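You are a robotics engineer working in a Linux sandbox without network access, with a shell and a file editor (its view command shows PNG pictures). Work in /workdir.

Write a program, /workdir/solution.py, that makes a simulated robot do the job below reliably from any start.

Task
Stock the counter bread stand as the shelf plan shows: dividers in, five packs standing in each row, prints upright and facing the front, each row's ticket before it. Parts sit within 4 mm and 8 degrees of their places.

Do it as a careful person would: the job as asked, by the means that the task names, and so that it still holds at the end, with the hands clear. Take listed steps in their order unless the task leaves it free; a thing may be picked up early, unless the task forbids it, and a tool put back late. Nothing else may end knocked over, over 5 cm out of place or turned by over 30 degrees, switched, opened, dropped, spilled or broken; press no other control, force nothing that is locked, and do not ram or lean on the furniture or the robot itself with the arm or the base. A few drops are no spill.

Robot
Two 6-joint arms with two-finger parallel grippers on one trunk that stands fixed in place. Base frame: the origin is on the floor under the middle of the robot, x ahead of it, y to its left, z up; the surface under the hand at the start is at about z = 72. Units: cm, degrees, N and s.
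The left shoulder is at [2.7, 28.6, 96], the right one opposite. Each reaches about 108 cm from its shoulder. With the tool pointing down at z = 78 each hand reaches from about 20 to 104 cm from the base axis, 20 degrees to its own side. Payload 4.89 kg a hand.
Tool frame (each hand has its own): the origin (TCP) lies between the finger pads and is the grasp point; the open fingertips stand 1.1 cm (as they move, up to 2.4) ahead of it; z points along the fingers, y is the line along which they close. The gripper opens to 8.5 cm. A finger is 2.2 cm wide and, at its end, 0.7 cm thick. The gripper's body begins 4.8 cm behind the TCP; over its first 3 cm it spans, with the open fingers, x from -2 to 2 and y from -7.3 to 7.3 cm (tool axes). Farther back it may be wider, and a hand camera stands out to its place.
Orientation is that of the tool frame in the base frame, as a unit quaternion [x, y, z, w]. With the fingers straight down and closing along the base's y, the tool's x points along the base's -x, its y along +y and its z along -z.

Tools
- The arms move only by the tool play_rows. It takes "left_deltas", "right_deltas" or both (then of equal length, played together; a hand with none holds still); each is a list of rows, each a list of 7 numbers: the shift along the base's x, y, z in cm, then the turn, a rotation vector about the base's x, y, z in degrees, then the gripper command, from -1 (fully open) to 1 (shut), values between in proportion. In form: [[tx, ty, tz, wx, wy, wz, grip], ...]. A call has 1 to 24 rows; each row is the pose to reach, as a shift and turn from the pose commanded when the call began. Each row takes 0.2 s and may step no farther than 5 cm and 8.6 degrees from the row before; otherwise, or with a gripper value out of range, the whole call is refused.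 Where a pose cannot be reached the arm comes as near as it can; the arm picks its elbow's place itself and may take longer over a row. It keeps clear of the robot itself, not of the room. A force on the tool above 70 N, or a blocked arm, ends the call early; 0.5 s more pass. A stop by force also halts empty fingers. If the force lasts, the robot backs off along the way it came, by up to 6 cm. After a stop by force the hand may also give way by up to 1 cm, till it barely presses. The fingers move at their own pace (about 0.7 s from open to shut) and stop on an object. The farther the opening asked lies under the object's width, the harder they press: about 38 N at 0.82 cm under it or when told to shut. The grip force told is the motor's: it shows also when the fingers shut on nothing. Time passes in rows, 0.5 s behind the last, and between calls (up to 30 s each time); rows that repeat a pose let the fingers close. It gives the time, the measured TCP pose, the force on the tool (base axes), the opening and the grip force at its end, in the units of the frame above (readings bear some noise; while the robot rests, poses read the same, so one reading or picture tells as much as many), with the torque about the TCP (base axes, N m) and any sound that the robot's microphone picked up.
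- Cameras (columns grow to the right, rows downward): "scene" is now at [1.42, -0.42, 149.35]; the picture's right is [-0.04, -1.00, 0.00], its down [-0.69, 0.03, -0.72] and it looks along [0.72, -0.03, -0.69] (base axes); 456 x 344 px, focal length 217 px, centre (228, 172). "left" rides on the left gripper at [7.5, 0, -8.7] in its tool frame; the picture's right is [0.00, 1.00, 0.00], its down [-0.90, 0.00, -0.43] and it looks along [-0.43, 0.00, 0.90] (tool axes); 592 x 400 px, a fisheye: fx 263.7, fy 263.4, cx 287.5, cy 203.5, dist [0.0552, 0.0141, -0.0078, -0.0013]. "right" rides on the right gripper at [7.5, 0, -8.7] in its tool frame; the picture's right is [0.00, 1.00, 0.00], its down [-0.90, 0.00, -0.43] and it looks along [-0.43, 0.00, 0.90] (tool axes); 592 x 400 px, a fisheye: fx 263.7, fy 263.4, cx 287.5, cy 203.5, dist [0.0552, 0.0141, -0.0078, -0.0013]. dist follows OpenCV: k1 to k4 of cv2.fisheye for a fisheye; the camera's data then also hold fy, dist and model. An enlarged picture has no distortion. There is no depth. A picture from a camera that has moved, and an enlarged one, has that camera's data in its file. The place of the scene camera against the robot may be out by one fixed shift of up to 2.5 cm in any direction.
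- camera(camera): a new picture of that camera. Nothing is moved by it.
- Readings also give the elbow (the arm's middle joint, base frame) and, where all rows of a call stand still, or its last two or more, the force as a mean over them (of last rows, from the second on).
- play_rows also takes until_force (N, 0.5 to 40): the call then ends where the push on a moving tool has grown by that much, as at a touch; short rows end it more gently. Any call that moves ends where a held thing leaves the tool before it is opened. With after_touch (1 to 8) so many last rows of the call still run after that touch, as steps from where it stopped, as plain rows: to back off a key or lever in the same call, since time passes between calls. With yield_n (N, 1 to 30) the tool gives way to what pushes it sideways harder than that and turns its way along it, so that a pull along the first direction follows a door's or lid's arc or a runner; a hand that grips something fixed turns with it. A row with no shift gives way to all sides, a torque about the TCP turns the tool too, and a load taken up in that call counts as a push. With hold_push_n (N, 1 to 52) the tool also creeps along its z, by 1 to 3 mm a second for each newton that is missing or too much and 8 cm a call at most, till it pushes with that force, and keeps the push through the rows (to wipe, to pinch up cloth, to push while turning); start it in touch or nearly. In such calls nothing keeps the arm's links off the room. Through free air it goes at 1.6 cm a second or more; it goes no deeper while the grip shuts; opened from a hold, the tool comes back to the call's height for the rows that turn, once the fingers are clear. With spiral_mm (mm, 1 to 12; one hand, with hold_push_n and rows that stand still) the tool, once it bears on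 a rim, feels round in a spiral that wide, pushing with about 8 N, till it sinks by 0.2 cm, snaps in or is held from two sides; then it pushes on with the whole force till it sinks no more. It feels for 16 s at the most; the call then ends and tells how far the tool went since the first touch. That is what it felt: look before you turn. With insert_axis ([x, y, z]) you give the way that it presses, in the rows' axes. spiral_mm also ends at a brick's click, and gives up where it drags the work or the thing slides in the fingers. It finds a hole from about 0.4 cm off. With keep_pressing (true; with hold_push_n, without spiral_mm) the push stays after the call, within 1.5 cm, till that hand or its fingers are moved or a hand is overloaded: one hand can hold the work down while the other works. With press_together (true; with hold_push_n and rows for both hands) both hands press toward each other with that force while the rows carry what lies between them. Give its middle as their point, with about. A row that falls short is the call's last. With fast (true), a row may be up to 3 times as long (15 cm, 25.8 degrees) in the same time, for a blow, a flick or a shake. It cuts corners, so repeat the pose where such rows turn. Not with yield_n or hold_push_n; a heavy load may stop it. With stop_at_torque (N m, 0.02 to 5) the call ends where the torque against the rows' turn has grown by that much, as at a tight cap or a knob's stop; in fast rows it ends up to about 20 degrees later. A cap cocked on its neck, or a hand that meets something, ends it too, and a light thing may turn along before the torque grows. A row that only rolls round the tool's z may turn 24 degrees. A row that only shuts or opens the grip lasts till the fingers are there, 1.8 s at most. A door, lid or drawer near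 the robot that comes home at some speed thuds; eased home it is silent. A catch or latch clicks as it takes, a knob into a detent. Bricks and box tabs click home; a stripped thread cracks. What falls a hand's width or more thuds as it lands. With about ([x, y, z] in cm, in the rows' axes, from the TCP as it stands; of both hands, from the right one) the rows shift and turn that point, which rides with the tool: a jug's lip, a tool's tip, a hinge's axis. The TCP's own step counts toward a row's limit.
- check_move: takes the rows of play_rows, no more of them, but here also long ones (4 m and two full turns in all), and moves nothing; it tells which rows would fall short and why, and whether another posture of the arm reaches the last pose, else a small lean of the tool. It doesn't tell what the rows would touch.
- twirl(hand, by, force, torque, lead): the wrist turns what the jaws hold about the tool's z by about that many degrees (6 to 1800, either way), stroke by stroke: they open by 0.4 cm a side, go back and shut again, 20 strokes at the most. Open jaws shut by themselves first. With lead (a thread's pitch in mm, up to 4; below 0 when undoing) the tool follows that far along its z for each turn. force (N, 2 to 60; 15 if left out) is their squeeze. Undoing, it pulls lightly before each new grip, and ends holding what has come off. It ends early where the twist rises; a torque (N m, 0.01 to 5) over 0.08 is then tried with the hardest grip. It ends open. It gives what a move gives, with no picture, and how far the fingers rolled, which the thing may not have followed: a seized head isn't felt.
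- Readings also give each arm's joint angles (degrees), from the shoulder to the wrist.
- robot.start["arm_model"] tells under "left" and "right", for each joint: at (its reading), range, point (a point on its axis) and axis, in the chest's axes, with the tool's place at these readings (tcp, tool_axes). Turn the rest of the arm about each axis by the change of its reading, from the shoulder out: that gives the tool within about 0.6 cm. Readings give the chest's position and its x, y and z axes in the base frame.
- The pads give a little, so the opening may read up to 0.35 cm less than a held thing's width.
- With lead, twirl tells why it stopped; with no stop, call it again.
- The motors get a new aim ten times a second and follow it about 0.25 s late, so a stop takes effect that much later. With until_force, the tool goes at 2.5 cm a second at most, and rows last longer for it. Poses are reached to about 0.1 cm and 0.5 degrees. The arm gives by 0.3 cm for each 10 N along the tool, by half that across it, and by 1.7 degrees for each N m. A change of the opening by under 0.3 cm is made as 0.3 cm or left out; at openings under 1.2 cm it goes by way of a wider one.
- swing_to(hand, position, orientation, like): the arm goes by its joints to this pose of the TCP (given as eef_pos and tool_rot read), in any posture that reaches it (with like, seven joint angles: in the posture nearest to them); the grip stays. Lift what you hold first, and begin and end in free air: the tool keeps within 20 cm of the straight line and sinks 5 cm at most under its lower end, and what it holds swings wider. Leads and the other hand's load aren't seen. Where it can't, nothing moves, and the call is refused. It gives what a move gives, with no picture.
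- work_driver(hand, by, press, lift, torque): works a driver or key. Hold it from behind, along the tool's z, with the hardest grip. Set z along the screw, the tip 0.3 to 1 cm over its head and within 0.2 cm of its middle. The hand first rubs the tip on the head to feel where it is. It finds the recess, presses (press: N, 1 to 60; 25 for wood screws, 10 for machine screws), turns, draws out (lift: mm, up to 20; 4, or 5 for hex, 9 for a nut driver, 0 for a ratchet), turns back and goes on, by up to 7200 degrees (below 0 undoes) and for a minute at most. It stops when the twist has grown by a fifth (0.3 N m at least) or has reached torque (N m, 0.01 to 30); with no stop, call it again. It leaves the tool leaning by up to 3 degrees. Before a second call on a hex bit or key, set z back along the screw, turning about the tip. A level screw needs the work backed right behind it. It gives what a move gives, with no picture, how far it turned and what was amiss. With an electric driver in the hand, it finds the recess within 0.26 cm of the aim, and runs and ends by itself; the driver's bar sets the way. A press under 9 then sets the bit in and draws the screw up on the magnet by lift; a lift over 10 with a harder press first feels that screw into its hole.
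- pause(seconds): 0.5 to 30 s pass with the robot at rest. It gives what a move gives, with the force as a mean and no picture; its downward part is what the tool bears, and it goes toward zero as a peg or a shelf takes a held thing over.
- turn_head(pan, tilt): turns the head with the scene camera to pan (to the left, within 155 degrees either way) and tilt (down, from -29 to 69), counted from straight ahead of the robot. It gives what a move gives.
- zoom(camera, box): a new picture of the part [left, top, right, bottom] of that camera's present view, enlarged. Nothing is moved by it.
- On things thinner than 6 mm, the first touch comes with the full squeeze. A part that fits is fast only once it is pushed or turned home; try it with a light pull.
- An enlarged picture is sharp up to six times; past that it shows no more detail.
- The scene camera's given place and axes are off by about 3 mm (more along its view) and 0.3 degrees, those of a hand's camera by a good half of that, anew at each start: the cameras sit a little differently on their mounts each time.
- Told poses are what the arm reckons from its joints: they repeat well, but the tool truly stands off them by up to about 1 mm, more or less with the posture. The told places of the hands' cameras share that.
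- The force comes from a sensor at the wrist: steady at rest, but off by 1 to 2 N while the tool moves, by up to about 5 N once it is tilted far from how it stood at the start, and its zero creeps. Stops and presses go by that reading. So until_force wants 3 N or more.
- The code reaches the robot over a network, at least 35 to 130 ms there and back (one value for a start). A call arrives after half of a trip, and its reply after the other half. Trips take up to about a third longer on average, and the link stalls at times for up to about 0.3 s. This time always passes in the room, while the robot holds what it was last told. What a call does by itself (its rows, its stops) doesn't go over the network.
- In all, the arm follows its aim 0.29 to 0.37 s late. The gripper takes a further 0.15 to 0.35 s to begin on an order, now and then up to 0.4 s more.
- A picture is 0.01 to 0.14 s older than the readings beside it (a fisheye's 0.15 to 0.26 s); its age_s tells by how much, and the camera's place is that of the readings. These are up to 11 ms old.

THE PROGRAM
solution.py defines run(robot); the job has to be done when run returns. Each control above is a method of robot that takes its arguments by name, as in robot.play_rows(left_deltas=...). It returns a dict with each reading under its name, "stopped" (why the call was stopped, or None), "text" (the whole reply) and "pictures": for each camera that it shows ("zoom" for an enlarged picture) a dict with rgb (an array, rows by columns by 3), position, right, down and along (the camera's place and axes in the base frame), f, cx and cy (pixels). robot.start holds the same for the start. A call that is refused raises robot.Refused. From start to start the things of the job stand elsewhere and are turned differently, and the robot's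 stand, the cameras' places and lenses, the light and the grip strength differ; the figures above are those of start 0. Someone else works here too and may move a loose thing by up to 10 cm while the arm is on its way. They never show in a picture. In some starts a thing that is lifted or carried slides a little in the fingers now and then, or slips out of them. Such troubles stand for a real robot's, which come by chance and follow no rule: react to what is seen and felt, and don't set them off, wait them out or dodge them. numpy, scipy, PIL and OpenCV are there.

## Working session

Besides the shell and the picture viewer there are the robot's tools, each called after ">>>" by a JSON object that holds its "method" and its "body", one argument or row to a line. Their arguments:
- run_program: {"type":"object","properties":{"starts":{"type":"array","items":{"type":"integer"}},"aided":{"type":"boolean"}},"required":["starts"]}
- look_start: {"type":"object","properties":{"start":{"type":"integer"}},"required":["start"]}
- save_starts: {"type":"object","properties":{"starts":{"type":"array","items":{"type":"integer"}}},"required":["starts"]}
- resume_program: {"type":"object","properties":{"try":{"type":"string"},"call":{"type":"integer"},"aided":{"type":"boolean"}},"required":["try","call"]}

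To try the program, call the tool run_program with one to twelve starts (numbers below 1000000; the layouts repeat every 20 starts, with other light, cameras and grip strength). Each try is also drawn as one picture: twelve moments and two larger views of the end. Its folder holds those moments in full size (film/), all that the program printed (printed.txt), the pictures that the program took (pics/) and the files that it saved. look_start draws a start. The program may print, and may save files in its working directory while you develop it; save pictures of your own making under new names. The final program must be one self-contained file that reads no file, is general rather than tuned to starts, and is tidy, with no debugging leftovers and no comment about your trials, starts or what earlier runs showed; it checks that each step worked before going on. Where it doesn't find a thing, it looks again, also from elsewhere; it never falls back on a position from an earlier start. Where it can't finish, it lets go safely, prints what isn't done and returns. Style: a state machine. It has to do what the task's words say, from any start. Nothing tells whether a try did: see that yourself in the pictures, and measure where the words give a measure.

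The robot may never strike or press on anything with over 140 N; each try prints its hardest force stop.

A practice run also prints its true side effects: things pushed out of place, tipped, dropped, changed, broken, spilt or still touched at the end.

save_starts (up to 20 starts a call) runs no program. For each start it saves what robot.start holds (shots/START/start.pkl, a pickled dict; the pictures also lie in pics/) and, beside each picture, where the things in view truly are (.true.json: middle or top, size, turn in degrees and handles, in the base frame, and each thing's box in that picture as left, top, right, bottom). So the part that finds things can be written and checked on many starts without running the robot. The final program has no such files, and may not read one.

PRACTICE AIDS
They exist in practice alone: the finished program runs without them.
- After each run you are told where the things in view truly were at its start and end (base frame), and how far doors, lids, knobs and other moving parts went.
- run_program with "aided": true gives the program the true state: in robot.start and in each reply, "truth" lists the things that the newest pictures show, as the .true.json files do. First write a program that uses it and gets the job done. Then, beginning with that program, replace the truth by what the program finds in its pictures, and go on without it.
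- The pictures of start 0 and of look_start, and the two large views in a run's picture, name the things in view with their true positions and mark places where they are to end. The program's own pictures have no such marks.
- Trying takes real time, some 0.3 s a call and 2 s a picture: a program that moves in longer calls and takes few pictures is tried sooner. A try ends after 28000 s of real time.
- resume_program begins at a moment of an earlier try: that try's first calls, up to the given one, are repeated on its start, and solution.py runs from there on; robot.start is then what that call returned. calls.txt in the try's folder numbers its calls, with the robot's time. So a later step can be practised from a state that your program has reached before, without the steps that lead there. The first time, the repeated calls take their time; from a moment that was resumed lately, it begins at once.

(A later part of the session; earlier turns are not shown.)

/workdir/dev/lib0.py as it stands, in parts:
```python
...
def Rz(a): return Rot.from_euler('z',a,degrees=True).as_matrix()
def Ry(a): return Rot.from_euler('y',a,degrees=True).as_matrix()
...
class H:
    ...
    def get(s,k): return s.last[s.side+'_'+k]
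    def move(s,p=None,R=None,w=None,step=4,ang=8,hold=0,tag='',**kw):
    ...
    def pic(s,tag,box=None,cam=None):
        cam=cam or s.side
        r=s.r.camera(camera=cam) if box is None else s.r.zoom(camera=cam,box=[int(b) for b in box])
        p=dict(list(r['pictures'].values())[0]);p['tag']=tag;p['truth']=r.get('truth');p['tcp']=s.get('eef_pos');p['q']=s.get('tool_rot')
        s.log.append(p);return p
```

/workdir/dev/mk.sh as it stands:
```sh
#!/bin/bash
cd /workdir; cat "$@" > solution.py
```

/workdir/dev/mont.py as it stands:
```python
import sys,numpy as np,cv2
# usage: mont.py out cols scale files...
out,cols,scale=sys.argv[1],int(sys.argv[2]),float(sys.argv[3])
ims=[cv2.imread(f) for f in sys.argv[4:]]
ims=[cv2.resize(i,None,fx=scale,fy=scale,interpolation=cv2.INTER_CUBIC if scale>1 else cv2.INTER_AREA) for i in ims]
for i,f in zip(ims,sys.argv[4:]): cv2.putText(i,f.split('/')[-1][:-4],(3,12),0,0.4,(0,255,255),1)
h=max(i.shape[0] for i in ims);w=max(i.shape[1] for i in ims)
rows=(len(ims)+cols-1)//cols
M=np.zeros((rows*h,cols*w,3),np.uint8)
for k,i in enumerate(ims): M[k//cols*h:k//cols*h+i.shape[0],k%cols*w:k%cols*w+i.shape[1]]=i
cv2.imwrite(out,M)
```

>>> {"method": "run_program", "body": {
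  "starts": [12],
  "aided": true
}}

```text
start 12: the program ran to its end; ended at 43 s after 46 calls; force stops 0; side effects: none; picture: runs/004_start12/film.png
truly, at the start (base frame, cm): counter bread stand middle [76.5, 1.0, 76.0], turned -90.0 degrees; row divider middle [71.3, -41.3, 75.3], turned -108.0 degrees; row divider middle [70.2, -44.8, 75.3], turned -108.0 degrees; fresh soft roll pack middle [58.0, -26.3, 75.7], turned -96.0 degrees; fresh soft roll pack middle [63.2, -26.9, 75.7], turned -96.0 degrees; fresh soft roll pack middle [68.4, -27.4, 75.7], turned -96.0 degrees; fresh soft roll pack middle [73.5, -27.9, 75.7], turned -96.0 degrees; fresh soft roll pack middle [78.6, -28.4, 75.7], turned -97.0 degrees; soft roll ticket middle [86.6, -42.1, 75.0], turned -96.0 degrees; fresh milk roll pack middle [65.0, 42.2, 75.7], turned -72.0 degrees; fresh milk roll pack middle [69.9, 43.8, 75.7], turned -72.0 degrees; fresh milk roll pack middle [74.9, 45.4, 75.7], turned -72.0 degrees; fresh milk roll pack middle [79.8, 47.1, 75.7], turned -72.0 degrees; fresh milk roll pack middle [84.6, 48.7, 75.7], turned -72.0 degrees; milk roll ticket middle [88.2, -27.0, 75.0], turned -96.0 degrees; fresh bean roll pack middle [68.9, 30.3, 75.7], turned -72.0 degrees
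truly, at the end (base frame, cm): counter bread stand middle [76.5, 1.0, 76.0], turned -90.0 degrees; row divider middle [71.3, -41.3, 75.3], turned -108.0 degrees; row divider middle [70.2, -44.8, 75.3], turned -108.0 degrees; fresh soft roll pack middle [58.0, -26.3, 75.7], turned -96.0 degrees; fresh soft roll pack middle [63.2, -26.9, 75.7], turned -96.0 degrees; fresh soft roll pack middle [68.4, -27.4, 75.7], turned -96.0 degrees; fresh soft roll pack middle [73.5, -27.9, 75.7], turned -96.0 degrees; fresh soft roll pack middle [78.6, -28.4, 75.7], turned -97.0 degrees; soft roll ticket middle [86.6, -42.1, 75.0], turned -96.0 degrees; fresh milk roll pack middle [65.0, 42.2, 75.7], turned -72.0 degrees; fresh milk roll pack middle [69.9, 43.8, 75.7], turned -72.0 degrees; fresh milk roll pack middle [74.9, 45.4, 75.7], turned -72.0 degrees; fresh milk roll pack middle [79.8, 47.1, 75.7], turned -72.0 degrees; fresh milk roll pack middle [84.6, 48.7, 75.7], turned -72.0 degrees; milk roll ticket middle [88.2, -27.0, 75.0], turned -96.0 degrees; fresh bean roll pack middle [68.9, 30.3, 75.7], turned -72.0 degrees
left_wrist_force', 'left_ft_torque', 'left_opening', 'left_grasp_force', 'left_joint angles', 'left_elbow', 'right_eef_pos', 'right_tool_rot', 'right_wrist_force', 'right_ft_torque', 'right_opening', 'right_grasp_force', 'right_joint angles', 'right_elbow', "left joints allow a turn about the tool's z of", 'chest position', 'chest axes', 'head pan, tilt', 'truth', 'pictures']) []
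 r [75.0, 0.16, 94.24] err [-0.69 -0.84  0.12] F [0.4, -0.3, 0.5] o 8.51 gf 0.2 None 1.8s
 r [75.01, 0.13, 94.25] err [ 0.01 -0.03  0.01] F [0.3, -0.1, 0.6] o 8.51 gf 0.2 None 0.7s
 r [69.29, -5.3, 81.03] err [-0.01  0.    0.03] F [0.7, -0.8, 0.8] o 8.51 gf 0.1 None 1.1s
 r [69.3, -5.3, 81.04] err [-0.    0.    0.04] F [0.6, -0.7, 0.6] o 8.51 gf 0.1 None 0.7s
 r [68.32, -11.62, 79.03] err [-0.01 -0.02  0.02] F [1.0, -0.3, 1.0] o 8.51 gf 0.2 None 0.7s
 r [68.33, -11.64, 79.04] err [-0.   -0.04  0.03] F [0.8, -0.3, 1.1] o 8.51 gf 0.2 None 0.7s
 r [87.08, -5.34, 85.95] err [-0.01 -0.04 -0.01] F [-0.2, 0.4, -0.4] o 8.51 gf 0.1 None 1.3s
 r [87.08, -5.34, 85.95] err [-0.01 -0.04 -0.01] F [-0.3, 0.0, -0.4] o 8.51 gf 0.1 None 0.8s
 r [60.94, -7.97, 82.21] err [ 0.09  0.03 -0.01] F [-1.8, 0.3, -1.7] o 8.51 gf 0.0 None 1.9s
 r [60.82, -8.06, 82.21] err [-0.03 -0.06 -0.01] F [-1.6, 0.6, -1.8] o 8.51 gf 0.0 None 1.1s
 r [60.88, -8.06, 94.25] err [ 0.03 -0.06  0.03] F [-1.9, 0.6, -2.2] o 8.51 gf 0.1 None 0.9s
 r [72.79, -22.21, 90.07] err [ 0.03 -0.03 -0.01] F [0.3, 0.3, 0.4] o 8.51 gf 0.1 None 2.1s
 r [72.78, -22.2, 90.06] err [ 0.02 -0.02 -0.02] F [0.0, 0.4, -0.2] o 8.51 gf 0.0 None 0.8s
 r [69.5, -27.06, 89.12] err [ 0.03 -0.06  0.07] F [1.0, 0.0, 0.7] o 8.51 gf 0.0 None 2.2s
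 r [69.5, -27.07, 89.08] err [ 0.03 -0.07  0.03] F [1.0, -0.2, 0.5] o 8.51 gf 0.1 None 0.8s
 r [71.44, -40.12, 86.08] err [ 0.07 -0.02  0.11] F [-0.4, 0.6, -0.8] o 8.51 gf 0.1 None 1.6s
 r [71.42, -40.1, 86.05] err [0.05 0.   0.08] F [-0.6, 0.8, -1.1] o 8.51 gf 0.0 None 0.8s
 r [84.11, -33.99, 86.93] err [-0.   -0.01  0.05] F [-0.4, 0.5, -0.1] o 8.51 gf 0.1 None 1.9s
 r [84.13, -34.0, 86.91] err [ 0.02 -0.02  0.03] F [-0.2, 0.6, -0.4] o 8.51 gf 0.0 None 0.7s
 l [76.15, 40.0, 92.3] err [-0.04  0.   -0.  ] F [-0.9, -0.4, 0.7] o 8.51 gf 0.1 None 1.5s
 l [76.13, 40.04, 92.27] err [-0.06  0.04 -0.03] F [-0.2, -0.2, 0.2] o 8.51 gf 0.1 None 0.8s
 l [72.27, 52.48, 86.39] err [-0.01 -0.01 -0.06] F [0.3, 0.3, 0.1] o 8.51 gf 0.0 None 1.9s
 l [72.28, 52.49, 86.4] err [ 0.   -0.   -0.05] F [0.3, 0.3, -0.1] o 8.51 gf 0.1 None 0.7s
```

```bash
cd /workdir; head -22 runs/004_start12/printed.txt | cut -c1-250; cat > dev/dump.py <<'E'
import sys,pickle,cv2,os
d=sys.argv[1]
log=pickle.load(open(d+'/log.pkl','rb'))
os.makedirs(d+'/v',exist_ok=True)
for i,p in enumerate(log):
    cv2.imwrite(f"{d}/v/{i:02d}_{p['tag']}.png",p['rgb'][:,:,::-1])
print(sorted(os.listdir(d+'/v')))
E
python3 dev/dump.py runs/004_start12; python3 dev/mont.py dev/m.png 3 1 runs/004_start12/v/0[0-8]*
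```

```text
 l [54.99, 38.05, 105.0] err [-0.01  0.05  0.  ] F [0.3, -0.7, 0.1] o 8.51 gf 0.0 None 1.1s
time_s: 1.7
left_eef_pos: [54.99, 38.05, 105.0]
left_tool_rot: [0.001, 1.0, -0.002, 0.001]
left_wrist_force: [0.3, -0.7, 0.1]
left_ft_torque: [0.07, 0.01, 0.01]
left_opening: 8.51
left_grasp_force: 0.0
left_joint angles: [-11.3, -1.1, 0.0, 104.9, 103.8, 89.8, -11.4]
left_elbow: [5.3, 41.1, 138.49]
right_eef_pos: [56.72, -28.14, 100.24]
right_tool_rot: [0.001, 1.0, 0.0, 0.0]
right_wrist_force: [0.0, 0.2, -0.4]
right_ft_torque: [-0.03, 0.0, 0.01]
right_opening: 8.51
right_grasp_force: 0.0
right_joint angles: [0.5, 5.6, 0.0, 105.0, 110.6, 90.0, 0.7]
right_elbow: [10.21, -41.31, 138.29]
left joints allow a turn about the tool's z of: [160.0, -180.0]
chest position: [-0.01, 0.0, 95.99]
chest axes: [[1.0, 0.0001, 0.0], [-0.0001, 1.0, 0.0001], [0.0, -0.0001, 1.0]]
head pan, tilt: [-1.6, 46.0]
['00_top.png', '01_top330.png', '02_frontslot.png', '03_frontslot110.png', '04_holder130.png', '05_backslot.png', '06_backslot130.png', '07_front.png', '08_front260.png', '09_side.png', '10_side330.png', '11_carton.png', '12_carton330.png', '13_carton150.png', '14_div.png', '15_div330.png', '16_tick.png', '17_tick280.png', '18_cartonL.png', '19_cartonL330.png', '20_cartonLside.png', '21_cartonLside330.png']
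```

View /workdir/dev/m.png

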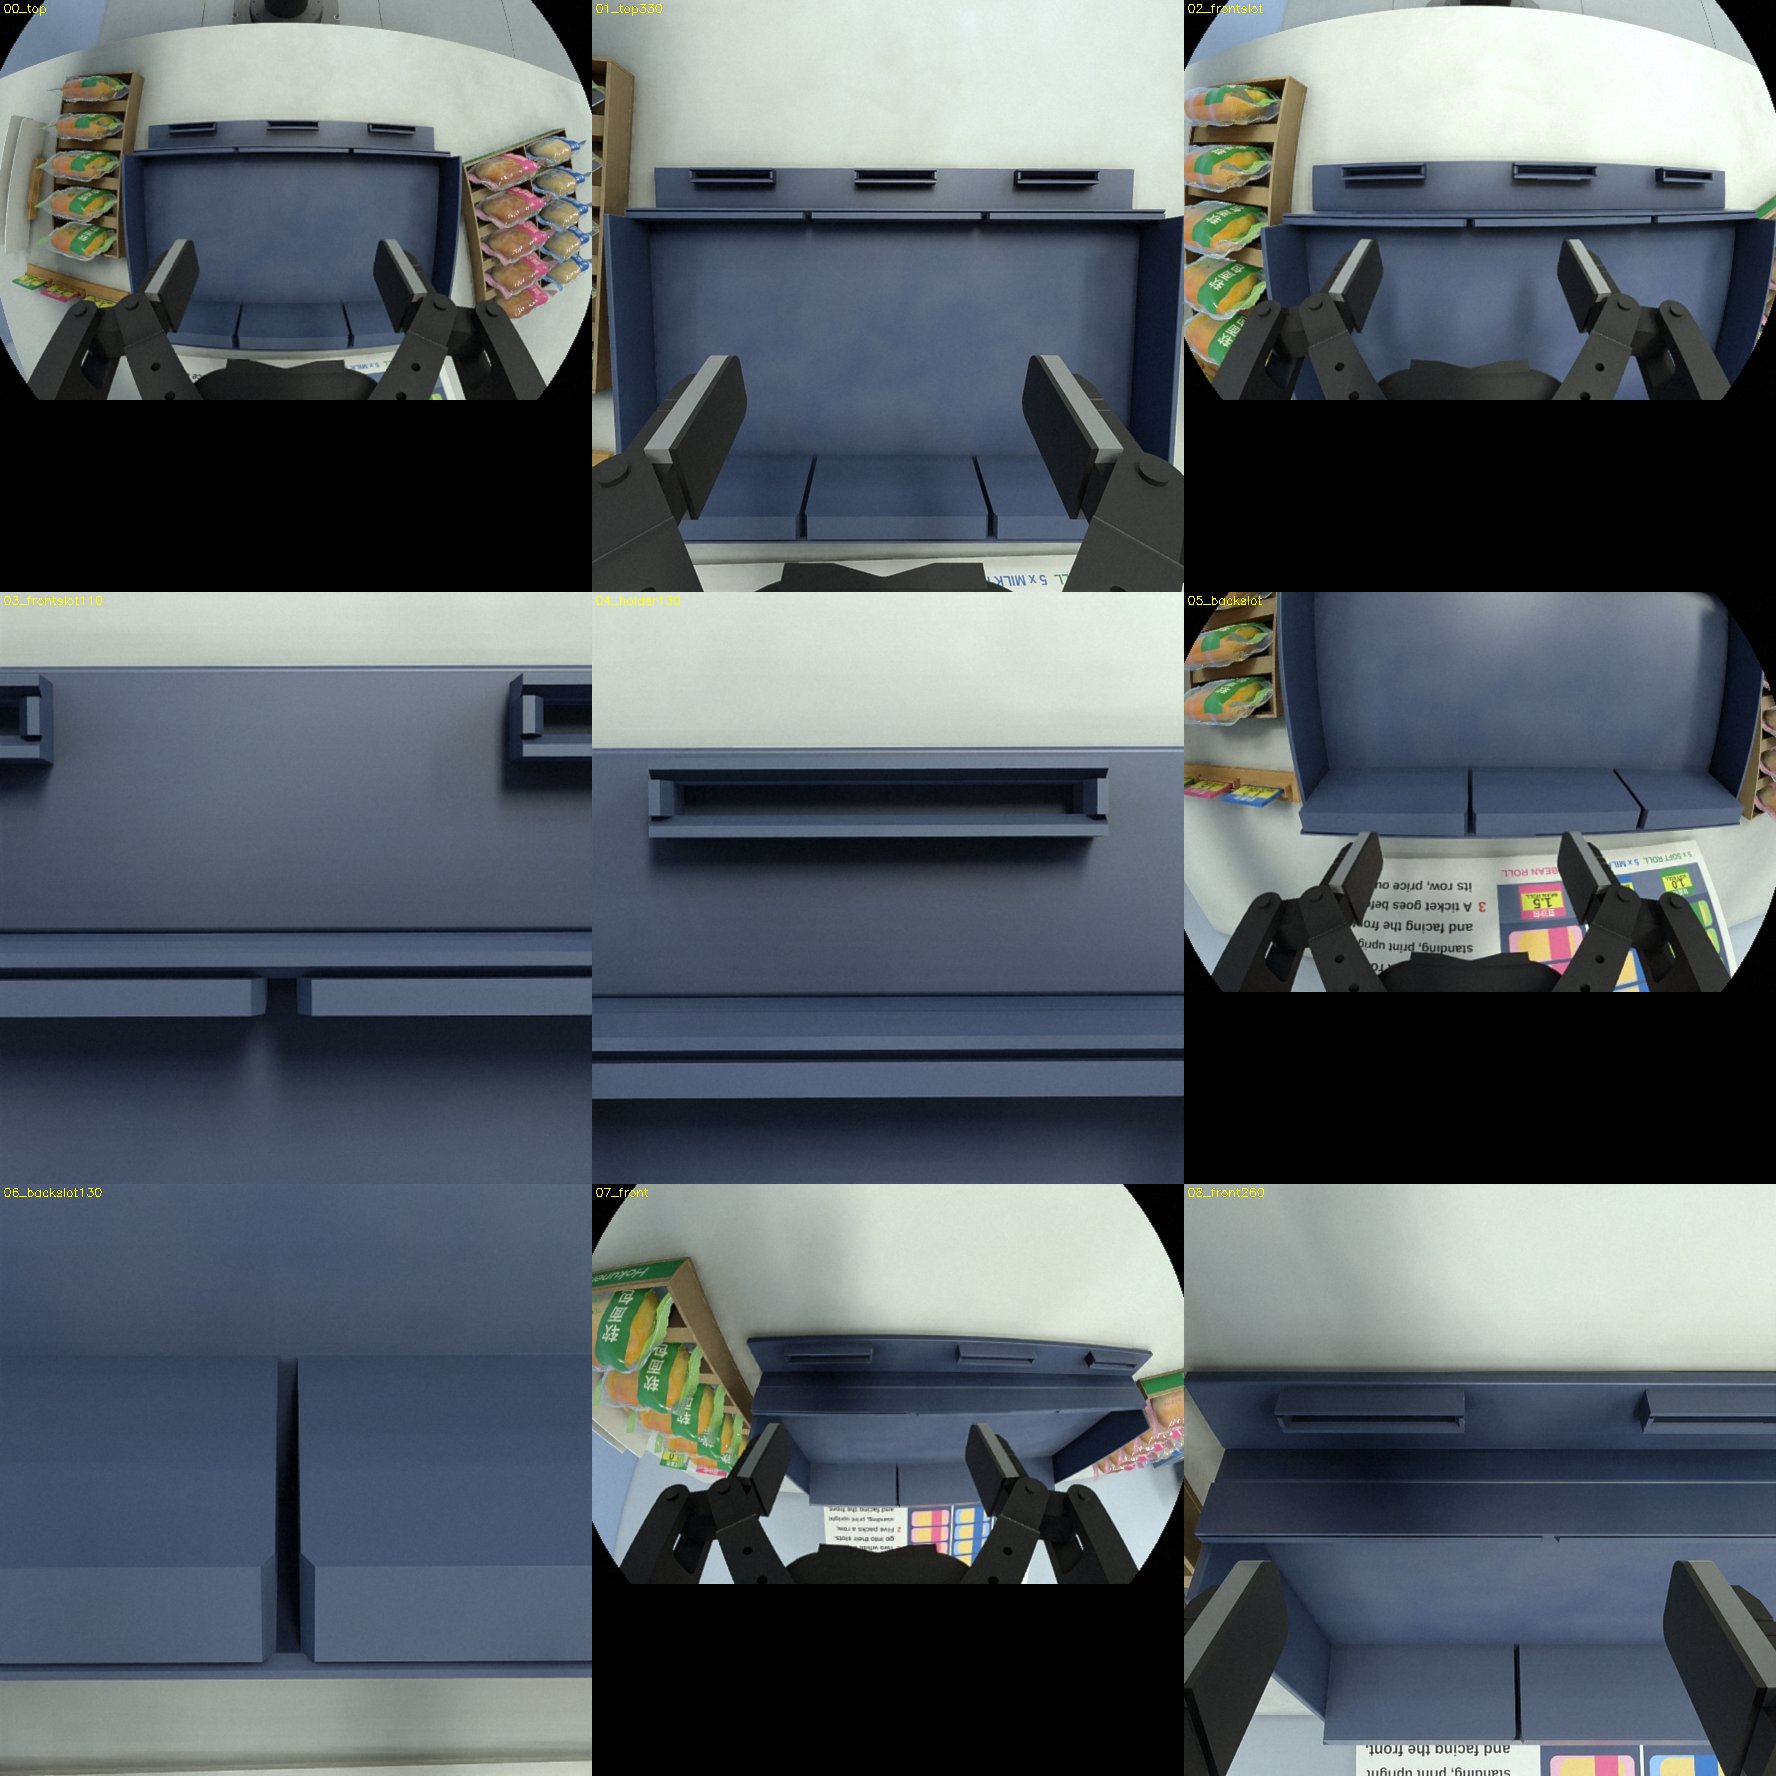

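```bash
cd /workdir && python3 dev/mont.py dev/m.png 3 1 runs/004_start12/v/{10,12,13,15,17,21}*; python3 -c "
import pickle
for i,p in enumerate(pickle.load(open('runs/004_start12/log.pkl','rb'))):
    if i in (0,1,3,4,6,8,10,12,13): print(i,{k:v for k,v in p.items() if k not in('rgb','truth','tcp','q','age_s','right','down')})
"
```

```text
0 {'position': array([ 71.28,   0.14, 104.95]), 'along': array([ 0.0755,  0.0018, -0.9972]), 'f': 263.7, 'cx': 287.5, 'cy': 203.5, 'fy': 263.4, 'dist': array([ 0.0552,  0.0141, -0.0078, -0.0013]), 'model': 'fisheye', 'tag': 'top'}
1 {'position': array([ 71.27,   0.14, 104.95]), 'along': array([ 0.0755,  0.0018, -0.9972]), 'f': 397.4, 'cx': 294.6, 'cy': 297.9, 'tag': 'top330'}
3 {'position': array([66.15, -5.28, 91.93]), 'along': array([ 2.230e-02,  2.000e-04, -9.997e-01]), 'f': 1393.8, 'cx': 292.9, 'cy': 301.3, 'tag': 'frontslot110'}
4 {'position': array([ 65.2 , -11.62,  89.93]), 'along': array([ 2.190e-02,  4.000e-04, -9.997e-01]), 'f': 1170.9, 'cx': 293.7, 'cy': 300.4, 'tag': 'holder130'}
6 {'position': array([80.18, -5.3 , 94.98]), 'along': array([ 0.3836, -0.0015, -0.9234]), 'f': 1170.9, 'cx': 293.7, 'cy': 300.4, 'tag': 'backslot130'}
8 {'position': array([50.18, -8.07, 86.11]), 'along': array([ 0.8207, -0.0011, -0.5714]), 'f': 540.9, 'cx': 294.5, 'cy': 298.2, 'tag': 'front260'}
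10 {'position': array([ 72.  , -31.81,  96.03]), 'along': array([ 0.0673,  0.6855, -0.725 ]), 'f': 397.4, 'cx': 294.6, 'cy': 297.9, 'tag': 'side330'}
12 {'position': array([ 66.2 , -27.03,  99.94]), 'along': array([ 0.0348, -0.0015, -0.9994]), 'f': 397.4, 'cx': 294.6, 'cy': 297.9, 'tag': 'carton330'}
13 {'position': array([ 66.2 , -27.03,  99.94]), 'along': array([ 0.0348, -0.0015, -0.9994]), 'f': 1006.2, 'cx': 293.7, 'cy': 300.0, 'tag': 'carton150'}
```

View /workdir/dev/m.png

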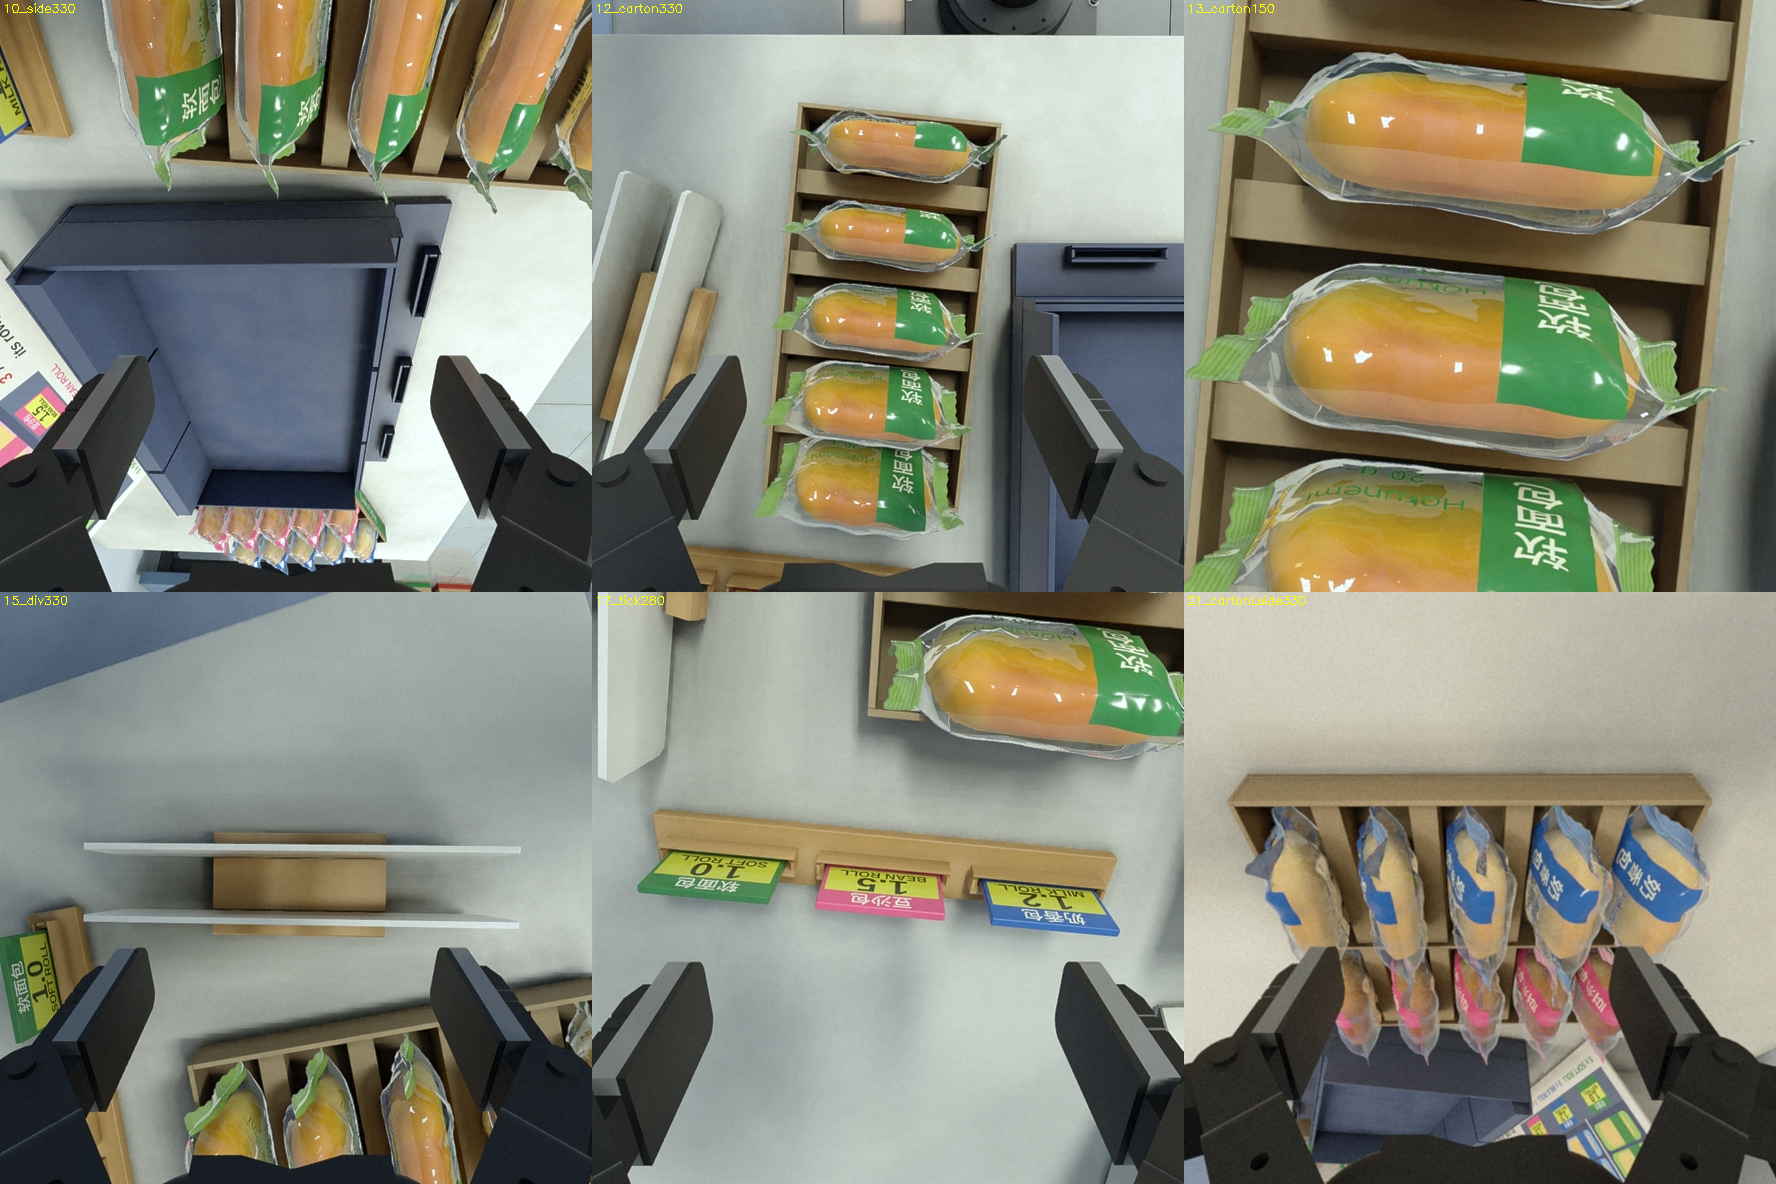

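```bash
cd /workdir && cat > dev/tri.py <<'E'
import pickle,numpy as np,cv2
from scipy.ndimage import gaussian_filter1d
log=pickle.load(open('runs/004_start12/log.pkl','rb'))
def ray(i,u,v):
    p=log[i];d=p['along']+p['right']*(u-p['cx'])/p['f']+p['down']*(v-p['cy'])/p['f'];return p['position'],d/np.linalg.norm(d)
def tri(*obs):
    A=np.zeros((3,3));b=np.zeros(3)
    for i,u,v in obs:
        o,d=ray(i,u,v);M=np.eye(3)-np.outer(d,d);A+=M;b+=M@o
    x=np.linalg.solve(A,b)
    return (x-[76.5,1,72]).round(2),[round(float(np.linalg.norm(np.cross(x-ray(*o)[0],ray(*o)[1]))),2) for o in obs]
def onz(i,u,v,z):
    o,d=ray(i,u,v);return (o+d*(z+72-o[2])/d[2]-[76.5,1,72]).round(2)
def prof(i,c0,c1,vert=True,th=0.02):
    im=np.log(log[i]['rgb'].astype(float).mean(2)+10)
    if not vert: im=im.T
    g=gaussian_filter1d(im[:,c0:c1].mean(1),0.7,order=1);a=abs(g);o=[]
    for k in range(2,len(a)-2):
        if a[k]>th and a[k]>=a[k-1] and a[k]>a[k+1]:
            o.append('%.1f%s'%(k+0.5+0.5*(a[k-1]-a[k+1])/(a[k-1]-2*a[k]+a[k+1]),'+' if g[k]>0 else '-'))
    print(i,'col' if vert else 'row',c0,' '.join(o))
if __name__=='__main__':
    prof(1,290,310);prof(1,235,250);prof(3,230,250);prof(3,275,290);prof(3,570,585);prof(4,285,305);prof(6,330,360,th=0.01);prof(6,284,292);prof(8,190,220);prof(8,325,331);prof(8,380,400)
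    prof(1,190,196,0);prof(1,280,300,0);prof(1,525,530,0);prof(3,400,410,0);prof(4,202,212,0);prof(6,180,190,0);prof(6,340,350,0);prof(6,420,430,0)
E
python3 dev/tri.py; python3 - <<'E'
import cv2,numpy as np
d='/workdir/runs/004_start12/v/'
def c(f,x,y,w,h,s):
    im=cv2.imread(d+f)[y:y+h,x:x+w];im=np.clip((im/255.)**0.8*400,0,255).astype(np.uint8);return cv2.resize(im,None,fx=s,fy=s,interpolation=cv2.INTER_CUBIC)
cv2.imwrite('/workdir/dev/m.png',np.vstack([np.hstack([c('10_side330.png',0,190,150,125,4),c('10_side330.png',330,190,150,125,4)]),np.hstack([c('08_front260.png',0,170,300,250,2),c('12_carton330.png',410,230,150,125,4)])]))
E
```

```text
1 col 290 170.5- 175.3- 178.8+ 182.9- 189.4+ 208.9+ 210.5- 212.6+ 218.9- 222.0- 225.4+ 232.1+ 449.8- 454.6- 516.6+ 539.3- 541.5+ 543.3+ 554.5- 559.6+ 576.1- 588.2-
1 col 235 168.3- 205.1- 210.4- 212.6+ 218.6- 221.8- 225.5+ 228.3+ 232.2+ 235.0+ 242.6+ 245.2+ 449.8- 454.4- 516.6+ 539.4- 541.6+ 557.0- 561.4+ 563.8- 588.6-
3 col 230 74.2- 77.0+ 79.8- 338.4- 341.3+ 349.4+ 356.4+ 375.1- 378.6- 383.9- 386.4+ 424.5- 450.3+ 454.6+ 459.4+ 463.7+ 466.6+
3 col 275 74.2- 77.0+ 79.7- 335.9- 338.3- 341.0+ 345.1+ 349.4+ 360.6+ 374.8- 381.6- 386.3- 389.4+ 395.6+ 398.8+ 402.3+ 405.3+ 410.3+ 424.2+ 450.1+ 462.8+ 468.6+ 478.6+
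3 col 570 73.3- 76.3+ 78.7- 92.6- 100.9- 106.0+ 109.0- 112.0+ 113.5- 123.5+ 125.4- 127.6+ 132.9+ 136.0+ 142.0+ 151.9+ 164.5- 169.6- 179.0+ 186.3+ 192.5+ 197.6+ 201.0+ 205.4+ 209.3+ 214.7+ 334.9- 337.2- 339.9+ 344.2+ 347.5+ 359.6+ 373.7- 377.5- 385.1+ 423.2- 459.3+ 463.4+ 465.1+ 470.0+ 474.4+ 476.7+ 479.3+ 486.2+ 494.2+
4 col 285 155.4- 158.2+ 160.8- 165.2+ 177.2- 182.0- 188.5+ 192.6- 200.0- 202.4+ 209.7+ 213.4+ 222.6+ 233.0+ 244.9- 255.4+ 263.3+ 271.2+ 279.1+ 284.6+ 288.1+ 292.6+ 400.9- 402.2- 405.2+ 409.6+ 415.2+ 417.6- 419.9+ 444.3+ 457.9- 461.5- 464.6- 466.9+ 469.9+ 505.6- 509.2+ 529.6+ 533.3+ 535.0+ 537.9+ 544.6+ 548.6+ 570.6+
6 col 330 158.6- 171.2- 382.5+ 477.6- 486.0+ 494.8+ 562.5- 569.8- 572.1- 578.4+ 580.3- 583.5+
6 col 284 175.7- 178.5- 180.1- 186.2- 207.4- 211.3- 222.5- 227.8- 234.1- 241.6- 246.9- 251.4+ 254.0- 258.0- 259.6- 261.3+ 266.4- 269.6+ 271.8- 279.7+ 281.7- 293.2- 295.6+ 297.6- 299.4+ 301.5- 311.1- 314.5- 317.4+ 319.2- 323.6+ 332.5- 334.5+ 336.6- 342.6+ 344.6- 356.4+ 366.7- 368.4+ 374.5+ 378.6+ 381.8- 385.4+ 388.6- 391.2+ 397.5+ 399.8- 404.0+ 410.6+ 416.2+ 427.3+ 432.3+ 436.6+ 440.6+ 449.6+ 469.1+ 486.4+ 495.2+ 569.5- 572.6- 579.6+ 582.6- 585.0+
8 col 190 183.1- 188.2- 197.9+ 200.5- 204.7+ 207.6+ 228.0+ 231.7- 237.7+ 249.4- 264.8- 268.5+ 282.3+ 290.5- 296.2+ 299.2- 346.4+ 349.3+ 351.5- 353.6+ 358.8+ 453.5- 459.6- 556.2+ 561.6- 567.7- 569.5+ 572.5+ 583.6- 586.6-
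8 col 325 178.8- 186.8- 191.4+ 198.4+ 200.7- 255.6- 262.3+ 265.2- 268.2+ 271.1+ 276.3+ 297.3+ 299.5- 349.4+ 351.6- 353.6+ 459.7- 483.5+ 553.5- 556.3+ 560.9+ 564.4+ 568.5+ 586.5- 588.9+
8 col 380 187.3- 191.7+ 198.5+ 200.7- 255.4- 265.0- 268.2+ 275.8+ 297.3+ 299.6- 349.5+ 351.7- 353.7+ 459.7- 556.3+ 561.5- 571.5+
1 row 190 3.1- 6.3- 9.0+ 12.9- 24.7- 31.4- 34.9- 36.7+ 39.6+ 45.5+ 54.9- 57.9- 63.3- 102.5- 106.1- 150.7+ 174.5+ 183.6+ 261.9- 341.6+ 420.4- 423.3- 486.8+ 492.2+ 496.9+ 499.6+ 541.0+
1 row 280 4.5+ 8.4- 14.7+ 18.6+ 21.1- 47.5- 57.0- 60.0+ 62.4+ 70.9+ 493.3- 540.9- 544.7- 547.7+ 551.1+ 573.6+ 586.8+
1 row 525 57.7+ 65.6- 86.4+ 203.6- 207.6- 214.8+ 395.8- 401.2+ 405.4+ 496.4- 517.8+ 525.9- 528.0-
3 row 400 250.9- 267.0- 272.5+ 296.8+ 302.1+ 311.6+
4 row 202 56.5+ 67.8- 78.3- 82.3- 85.7- 92.3- 97.2+ 101.6- 103.8+ 107.6+ 110.4- 112.8+ 125.6+ 132.2+ 134.4- 138.5+ 140.5- 148.5- 160.4- 173.9- 188.5+ 201.3- 206.5+ 257.6- 270.6+ 274.3- 276.9+ 281.3- 297.6+ 300.3- 307.3+ 315.5- 323.9- 328.1+ 339.2+ 342.3- 352.4+ 354.4- 366.7- 377.5+ 380.0- 419.5- 426.4- 428.8+ 432.5+ 449.4+ 451.9- 468.8- 478.0- 481.1+ 488.0+ 491.2+ 505.4+ 516.8-
6 row 180 277.6- 295.4- 297.8+
6 row 340 275.5- 278.5- 282.3- 285.8- 288.8- 299.3+
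6 row 420 261.4- 276.8- 281.4- 287.1- 291.6- 293.3- 296.7+ 299.6+ 303.5+ 314.7+
```

View /workdir/dev/m.png

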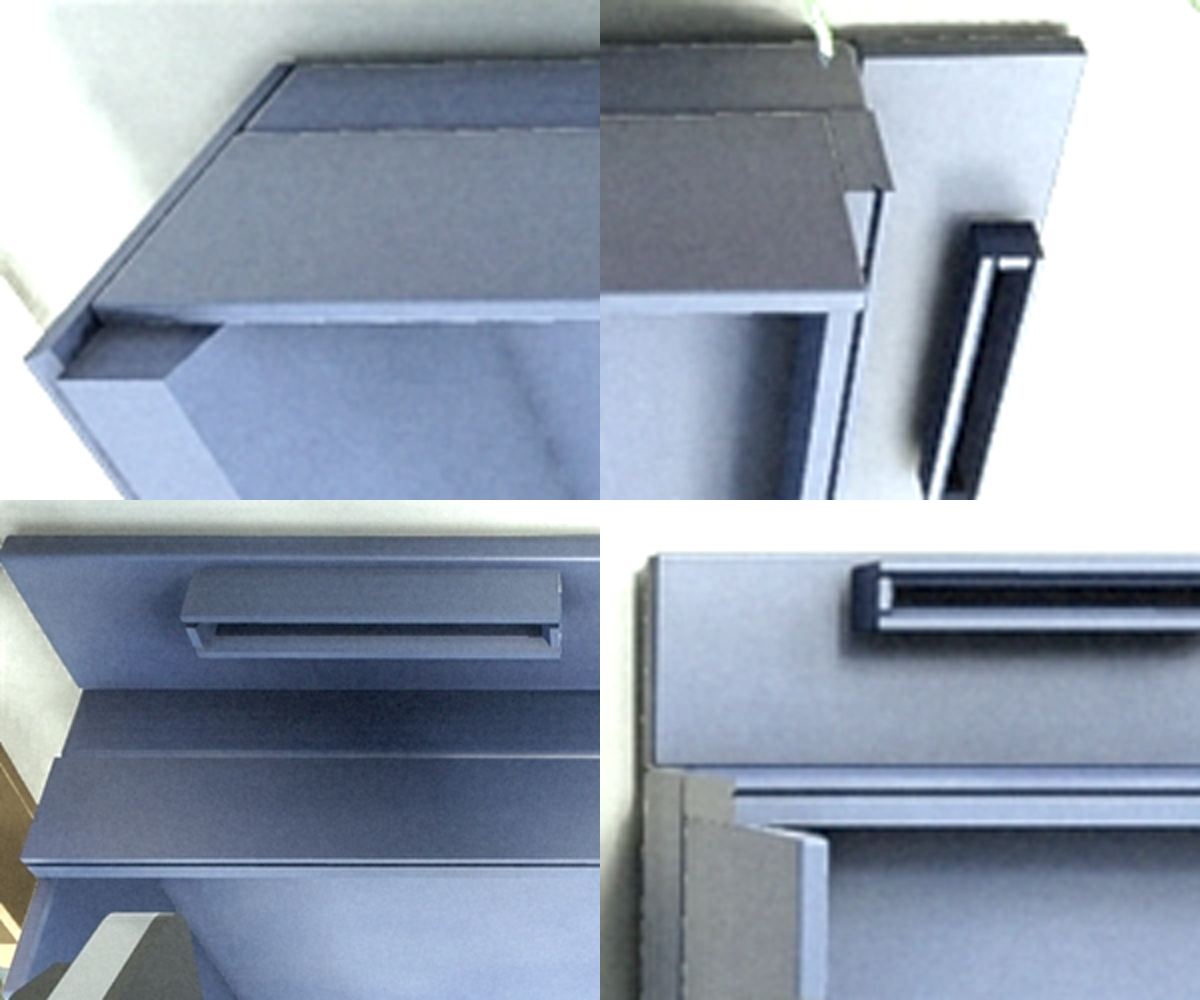

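```bash
cd /workdir && cat > dev/t2.py <<'E'
import sys;sys.path.insert(0,'dev')
from tri import *
def xz(name,*obs):
    A=[];b=[]
    for i,u,v in obs:
        o,d=ray(i,u,v);o=o-[76.5,1,72];n=np.array([d[2],-d[0]]);n/=np.linalg.norm(n);A.append(n);b.append(n@o[[0,2]])
    A=np.array(A);x=np.linalg.lstsq(A,b,rcond=None)[0];print(name,x.round(2),(A@x-b).round(2))
xz('apron front top',(1,242,168.3),(3,240,74.2),(4,295,155.4),(8,328,198.4))
xz('apron front bottom',(3,240,74.2),(4,295,155.4),(8,328,187))
xz('apron back',(1,242,210.4),(3,240,340),(4,295,403),(8,328,266.5))
xz('plinth top',(3,240,341),(4,295,417.6),(8,328,298.5))
xz('front wall top front',(1,242,208.9),(3,240,358),(4,295,444.3),(8,328,349.4))
xz('front wall top back',(1,242,210.4),(3,240,375.1),(4,295,457.9),(8,328,351.6))
xz('rail top front',(1,242,212.6),(3,240,386.4),(4,295,469.9),(8,328,353.6))
xz('rail top back',(1,242,218.6),(3,240,424.5),(4,295,505.6),(8,205,358.8))
xz('floor back',(1,242,454.5),(6,345,171.2),(8,390,459.7))
xz('wedge top front',(1,242,516.6),(6,345,382.5),(8,390,556.3))
xz('wedge top back',(1,242,539.4),(6,345,477.6),(8,390,561))
xz('back outer',(1,242,542.5),(6,345,494.8),(8,390,561))
xz('holder front top',(4,295,177.2),(8,205,231.7),(1,300,175.3))
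xz('holder back top outer',(4,295,244.9),(8,205,249.4),(1,300,182.9))
print('rail slot',[onz(3,u,405,5.5)[1] for u in (250.9,267,296.8,311.6)])
print('holder y',[onz(4,u,207,1.7)[1] for u in (56.5,67.8,82.3,92.3,481.1,491.2,505.4,516.8)])
print('holder x',[onz(4,295,v,1.7)[0] for v in (165.2,177.2,188.5,192.6,209.7,222.6,233,244.9)])
print('back slot',[onz(6,u,425,8.1)[1] for u in (261.4,276.8,299.6,314.7)],[onz(6,u,180,3)[1] for u in (277.6,297.8)])
print('back slots top view',[onz(1,u,527,8.1)[1] for u in (203.6,214.8,395.8,405.4)])
print('apron y',[onz(1,u,193,0.5)[1] for u in (63.3,541)])
print('side top',tri((1,14.7,216),(10,330+262/4,190+288/4),(12,410+197/4,230+333/4)),tri((1,21.1,216),(10,330+262/4,190+308/4),(12,410+228/4,230+338/4)))
print('wedge corner',tri((10,163/4,190+378/4),(8,1326-1184,1741-1184)))
print('apron corner',tri((1,62.5,168.3),(10,330+485/4,190+55/4),(12,410+57/4,230+55/4)))
E
python3 dev/t2.py
```

```text
apron front top [-13.07   0.72] [-0.04  0.02  0.02 -0.01]
apron front bottom [-13.11   0.21] [-0.01  0.01 -0.  ]
apron back [-9.55  0.99] [-0.22  0.15  0.11 -0.06]
plinth top [-9.43  2.37] [-0.03  0.03 -0.  ]
front wall top front [-9.37  4.54] [ 0.   -0.01  0.01 -0.  ]
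front wall top back [-9.22  4.56] [-0.04  0.03  0.02 -0.01]
rail top front [-9.08  4.56] [-0.03  0.01  0.02 -0.01]
rail top back [-8.67  4.56] [-0.03  0.02  0.01 -0.01]
floor back [9.69 2.24] [-0.05  0.04  0.01]
wedge top front [11.16  7.93] [-0.05  0.04  0.01]
wedge top back [12.72  7.96] [-0.04  0.04  0.  ]
back outer [13.01  7.91] [-0.08  0.07  0.01]
holder front top [-12.49   1.69] [-0.16  0.03  0.15]
holder back top outer [-11.72   1.86] [ 0.01 -0.   -0.01]
rail slot [np.float64(-6.72), np.float64(-6.55), np.float64(-6.24), np.float64(-6.09)]
holder y [np.float64(-15.89), np.float64(-15.73), np.float64(-15.53), np.float64(-15.39), np.float64(-10.01), np.float64(-9.87), np.float64(-9.68), np.float64(-9.52)]
holder x [np.float64(-12.81), np.float64(-12.65), np.float64(-12.49), np.float64(-12.44), np.float64(-12.2), np.float64(-12.02), np.float64(-11.88), np.float64(-11.71)]
back slot [np.float64(-6.8), np.float64(-6.58), np.float64(-6.25), np.float64(-6.03)] [np.float64(-6.6), np.float64(-6.25)]
back slots top view [np.float64(-6.78), np.float64(-6.04), np.float64(5.83), np.float64(6.46)]
apron y [np.float64(-19.35), np.float64(19.0)]
side top (array([ -8.63, -19.12,   6.61]), [0.02, 0.11, 0.13]) (array([ -8.62, -18.72,   6.6 ]), [0.02, 0.06, 0.07])
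wedge corner (array([ 11.22, -18.78,   7.98]), [0.02, 0.02])
apron corner (array([-13.01, -19.17,   0.78]), [0.07, 0.11, 0.07])
```

```bash
cd /workdir && cat >> dev/lib0.py <<'E'
def packR(th,lean): return Rz(th)@Ry(lean)   # columns: n, a, up
def toolR(P,sgn,tilt=0):
    z=-P[:,2];x=sgn*P[:,1]
    T=np.array([x,np.cross(z,x),z]).T
    return T@Ry(tilt)
def tr(r,name,k=None):
    t=[t for t in r.get('truth') or [] if name in t['name']]
    return t if k is None else t[k]
def show(r,name):
    print('   TRUTH',[(t['centre'],t['yaw'],t['tilt']) for t in tr(r,name)])
E
cat > dev/e2.py <<'E'
def run(robot):
    log=[];L=H(robot,'left',log);R=H(robot,'right',log)
    try:
        for k,lo in ((0,3.0),(1,0.0)):
            t=tr(robot.start,'soft roll pack',k);c=np.array(t['centre']);P=packR(t['yaw']+90,90-t['tilt']);up=P[:,2]
            T=toolR(P,1)
            R.move(c+up*9,T,w=4.6,hold=1)
            R.pic('above')
            R.move(c+up*1.7,step=1.5)
            for w in np.arange(4.28,2.3,-0.32):
                if w<lo: break
                R.move(w=w,hold=1,tag='w%.2f'%w)
            if lo==0: R.move(w=0,hold=2,tag='shut')
            R.pic('grip',[150,100,426,376])
            R.move(c+up*10,step=1.5,hold=2);show(R.last,'soft roll pack')
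            R.pic('lifted',[150,100,426,376])
            R.pic('sc',[250,130,330,200],'scene')
            R.move(c+up*1.8,step=1.5)
            R.move(w=4.6,hold=1)
            R.move(c+up*9);show(R.last,'soft roll pack')
            R.pic('after',[150,100,426,376])
    finally:
        pickle.dump(log,open('log.pkl','wb'))
E
dev/mk.sh dev/lib0.py dev/e2.py
```

```text
(no output)
```

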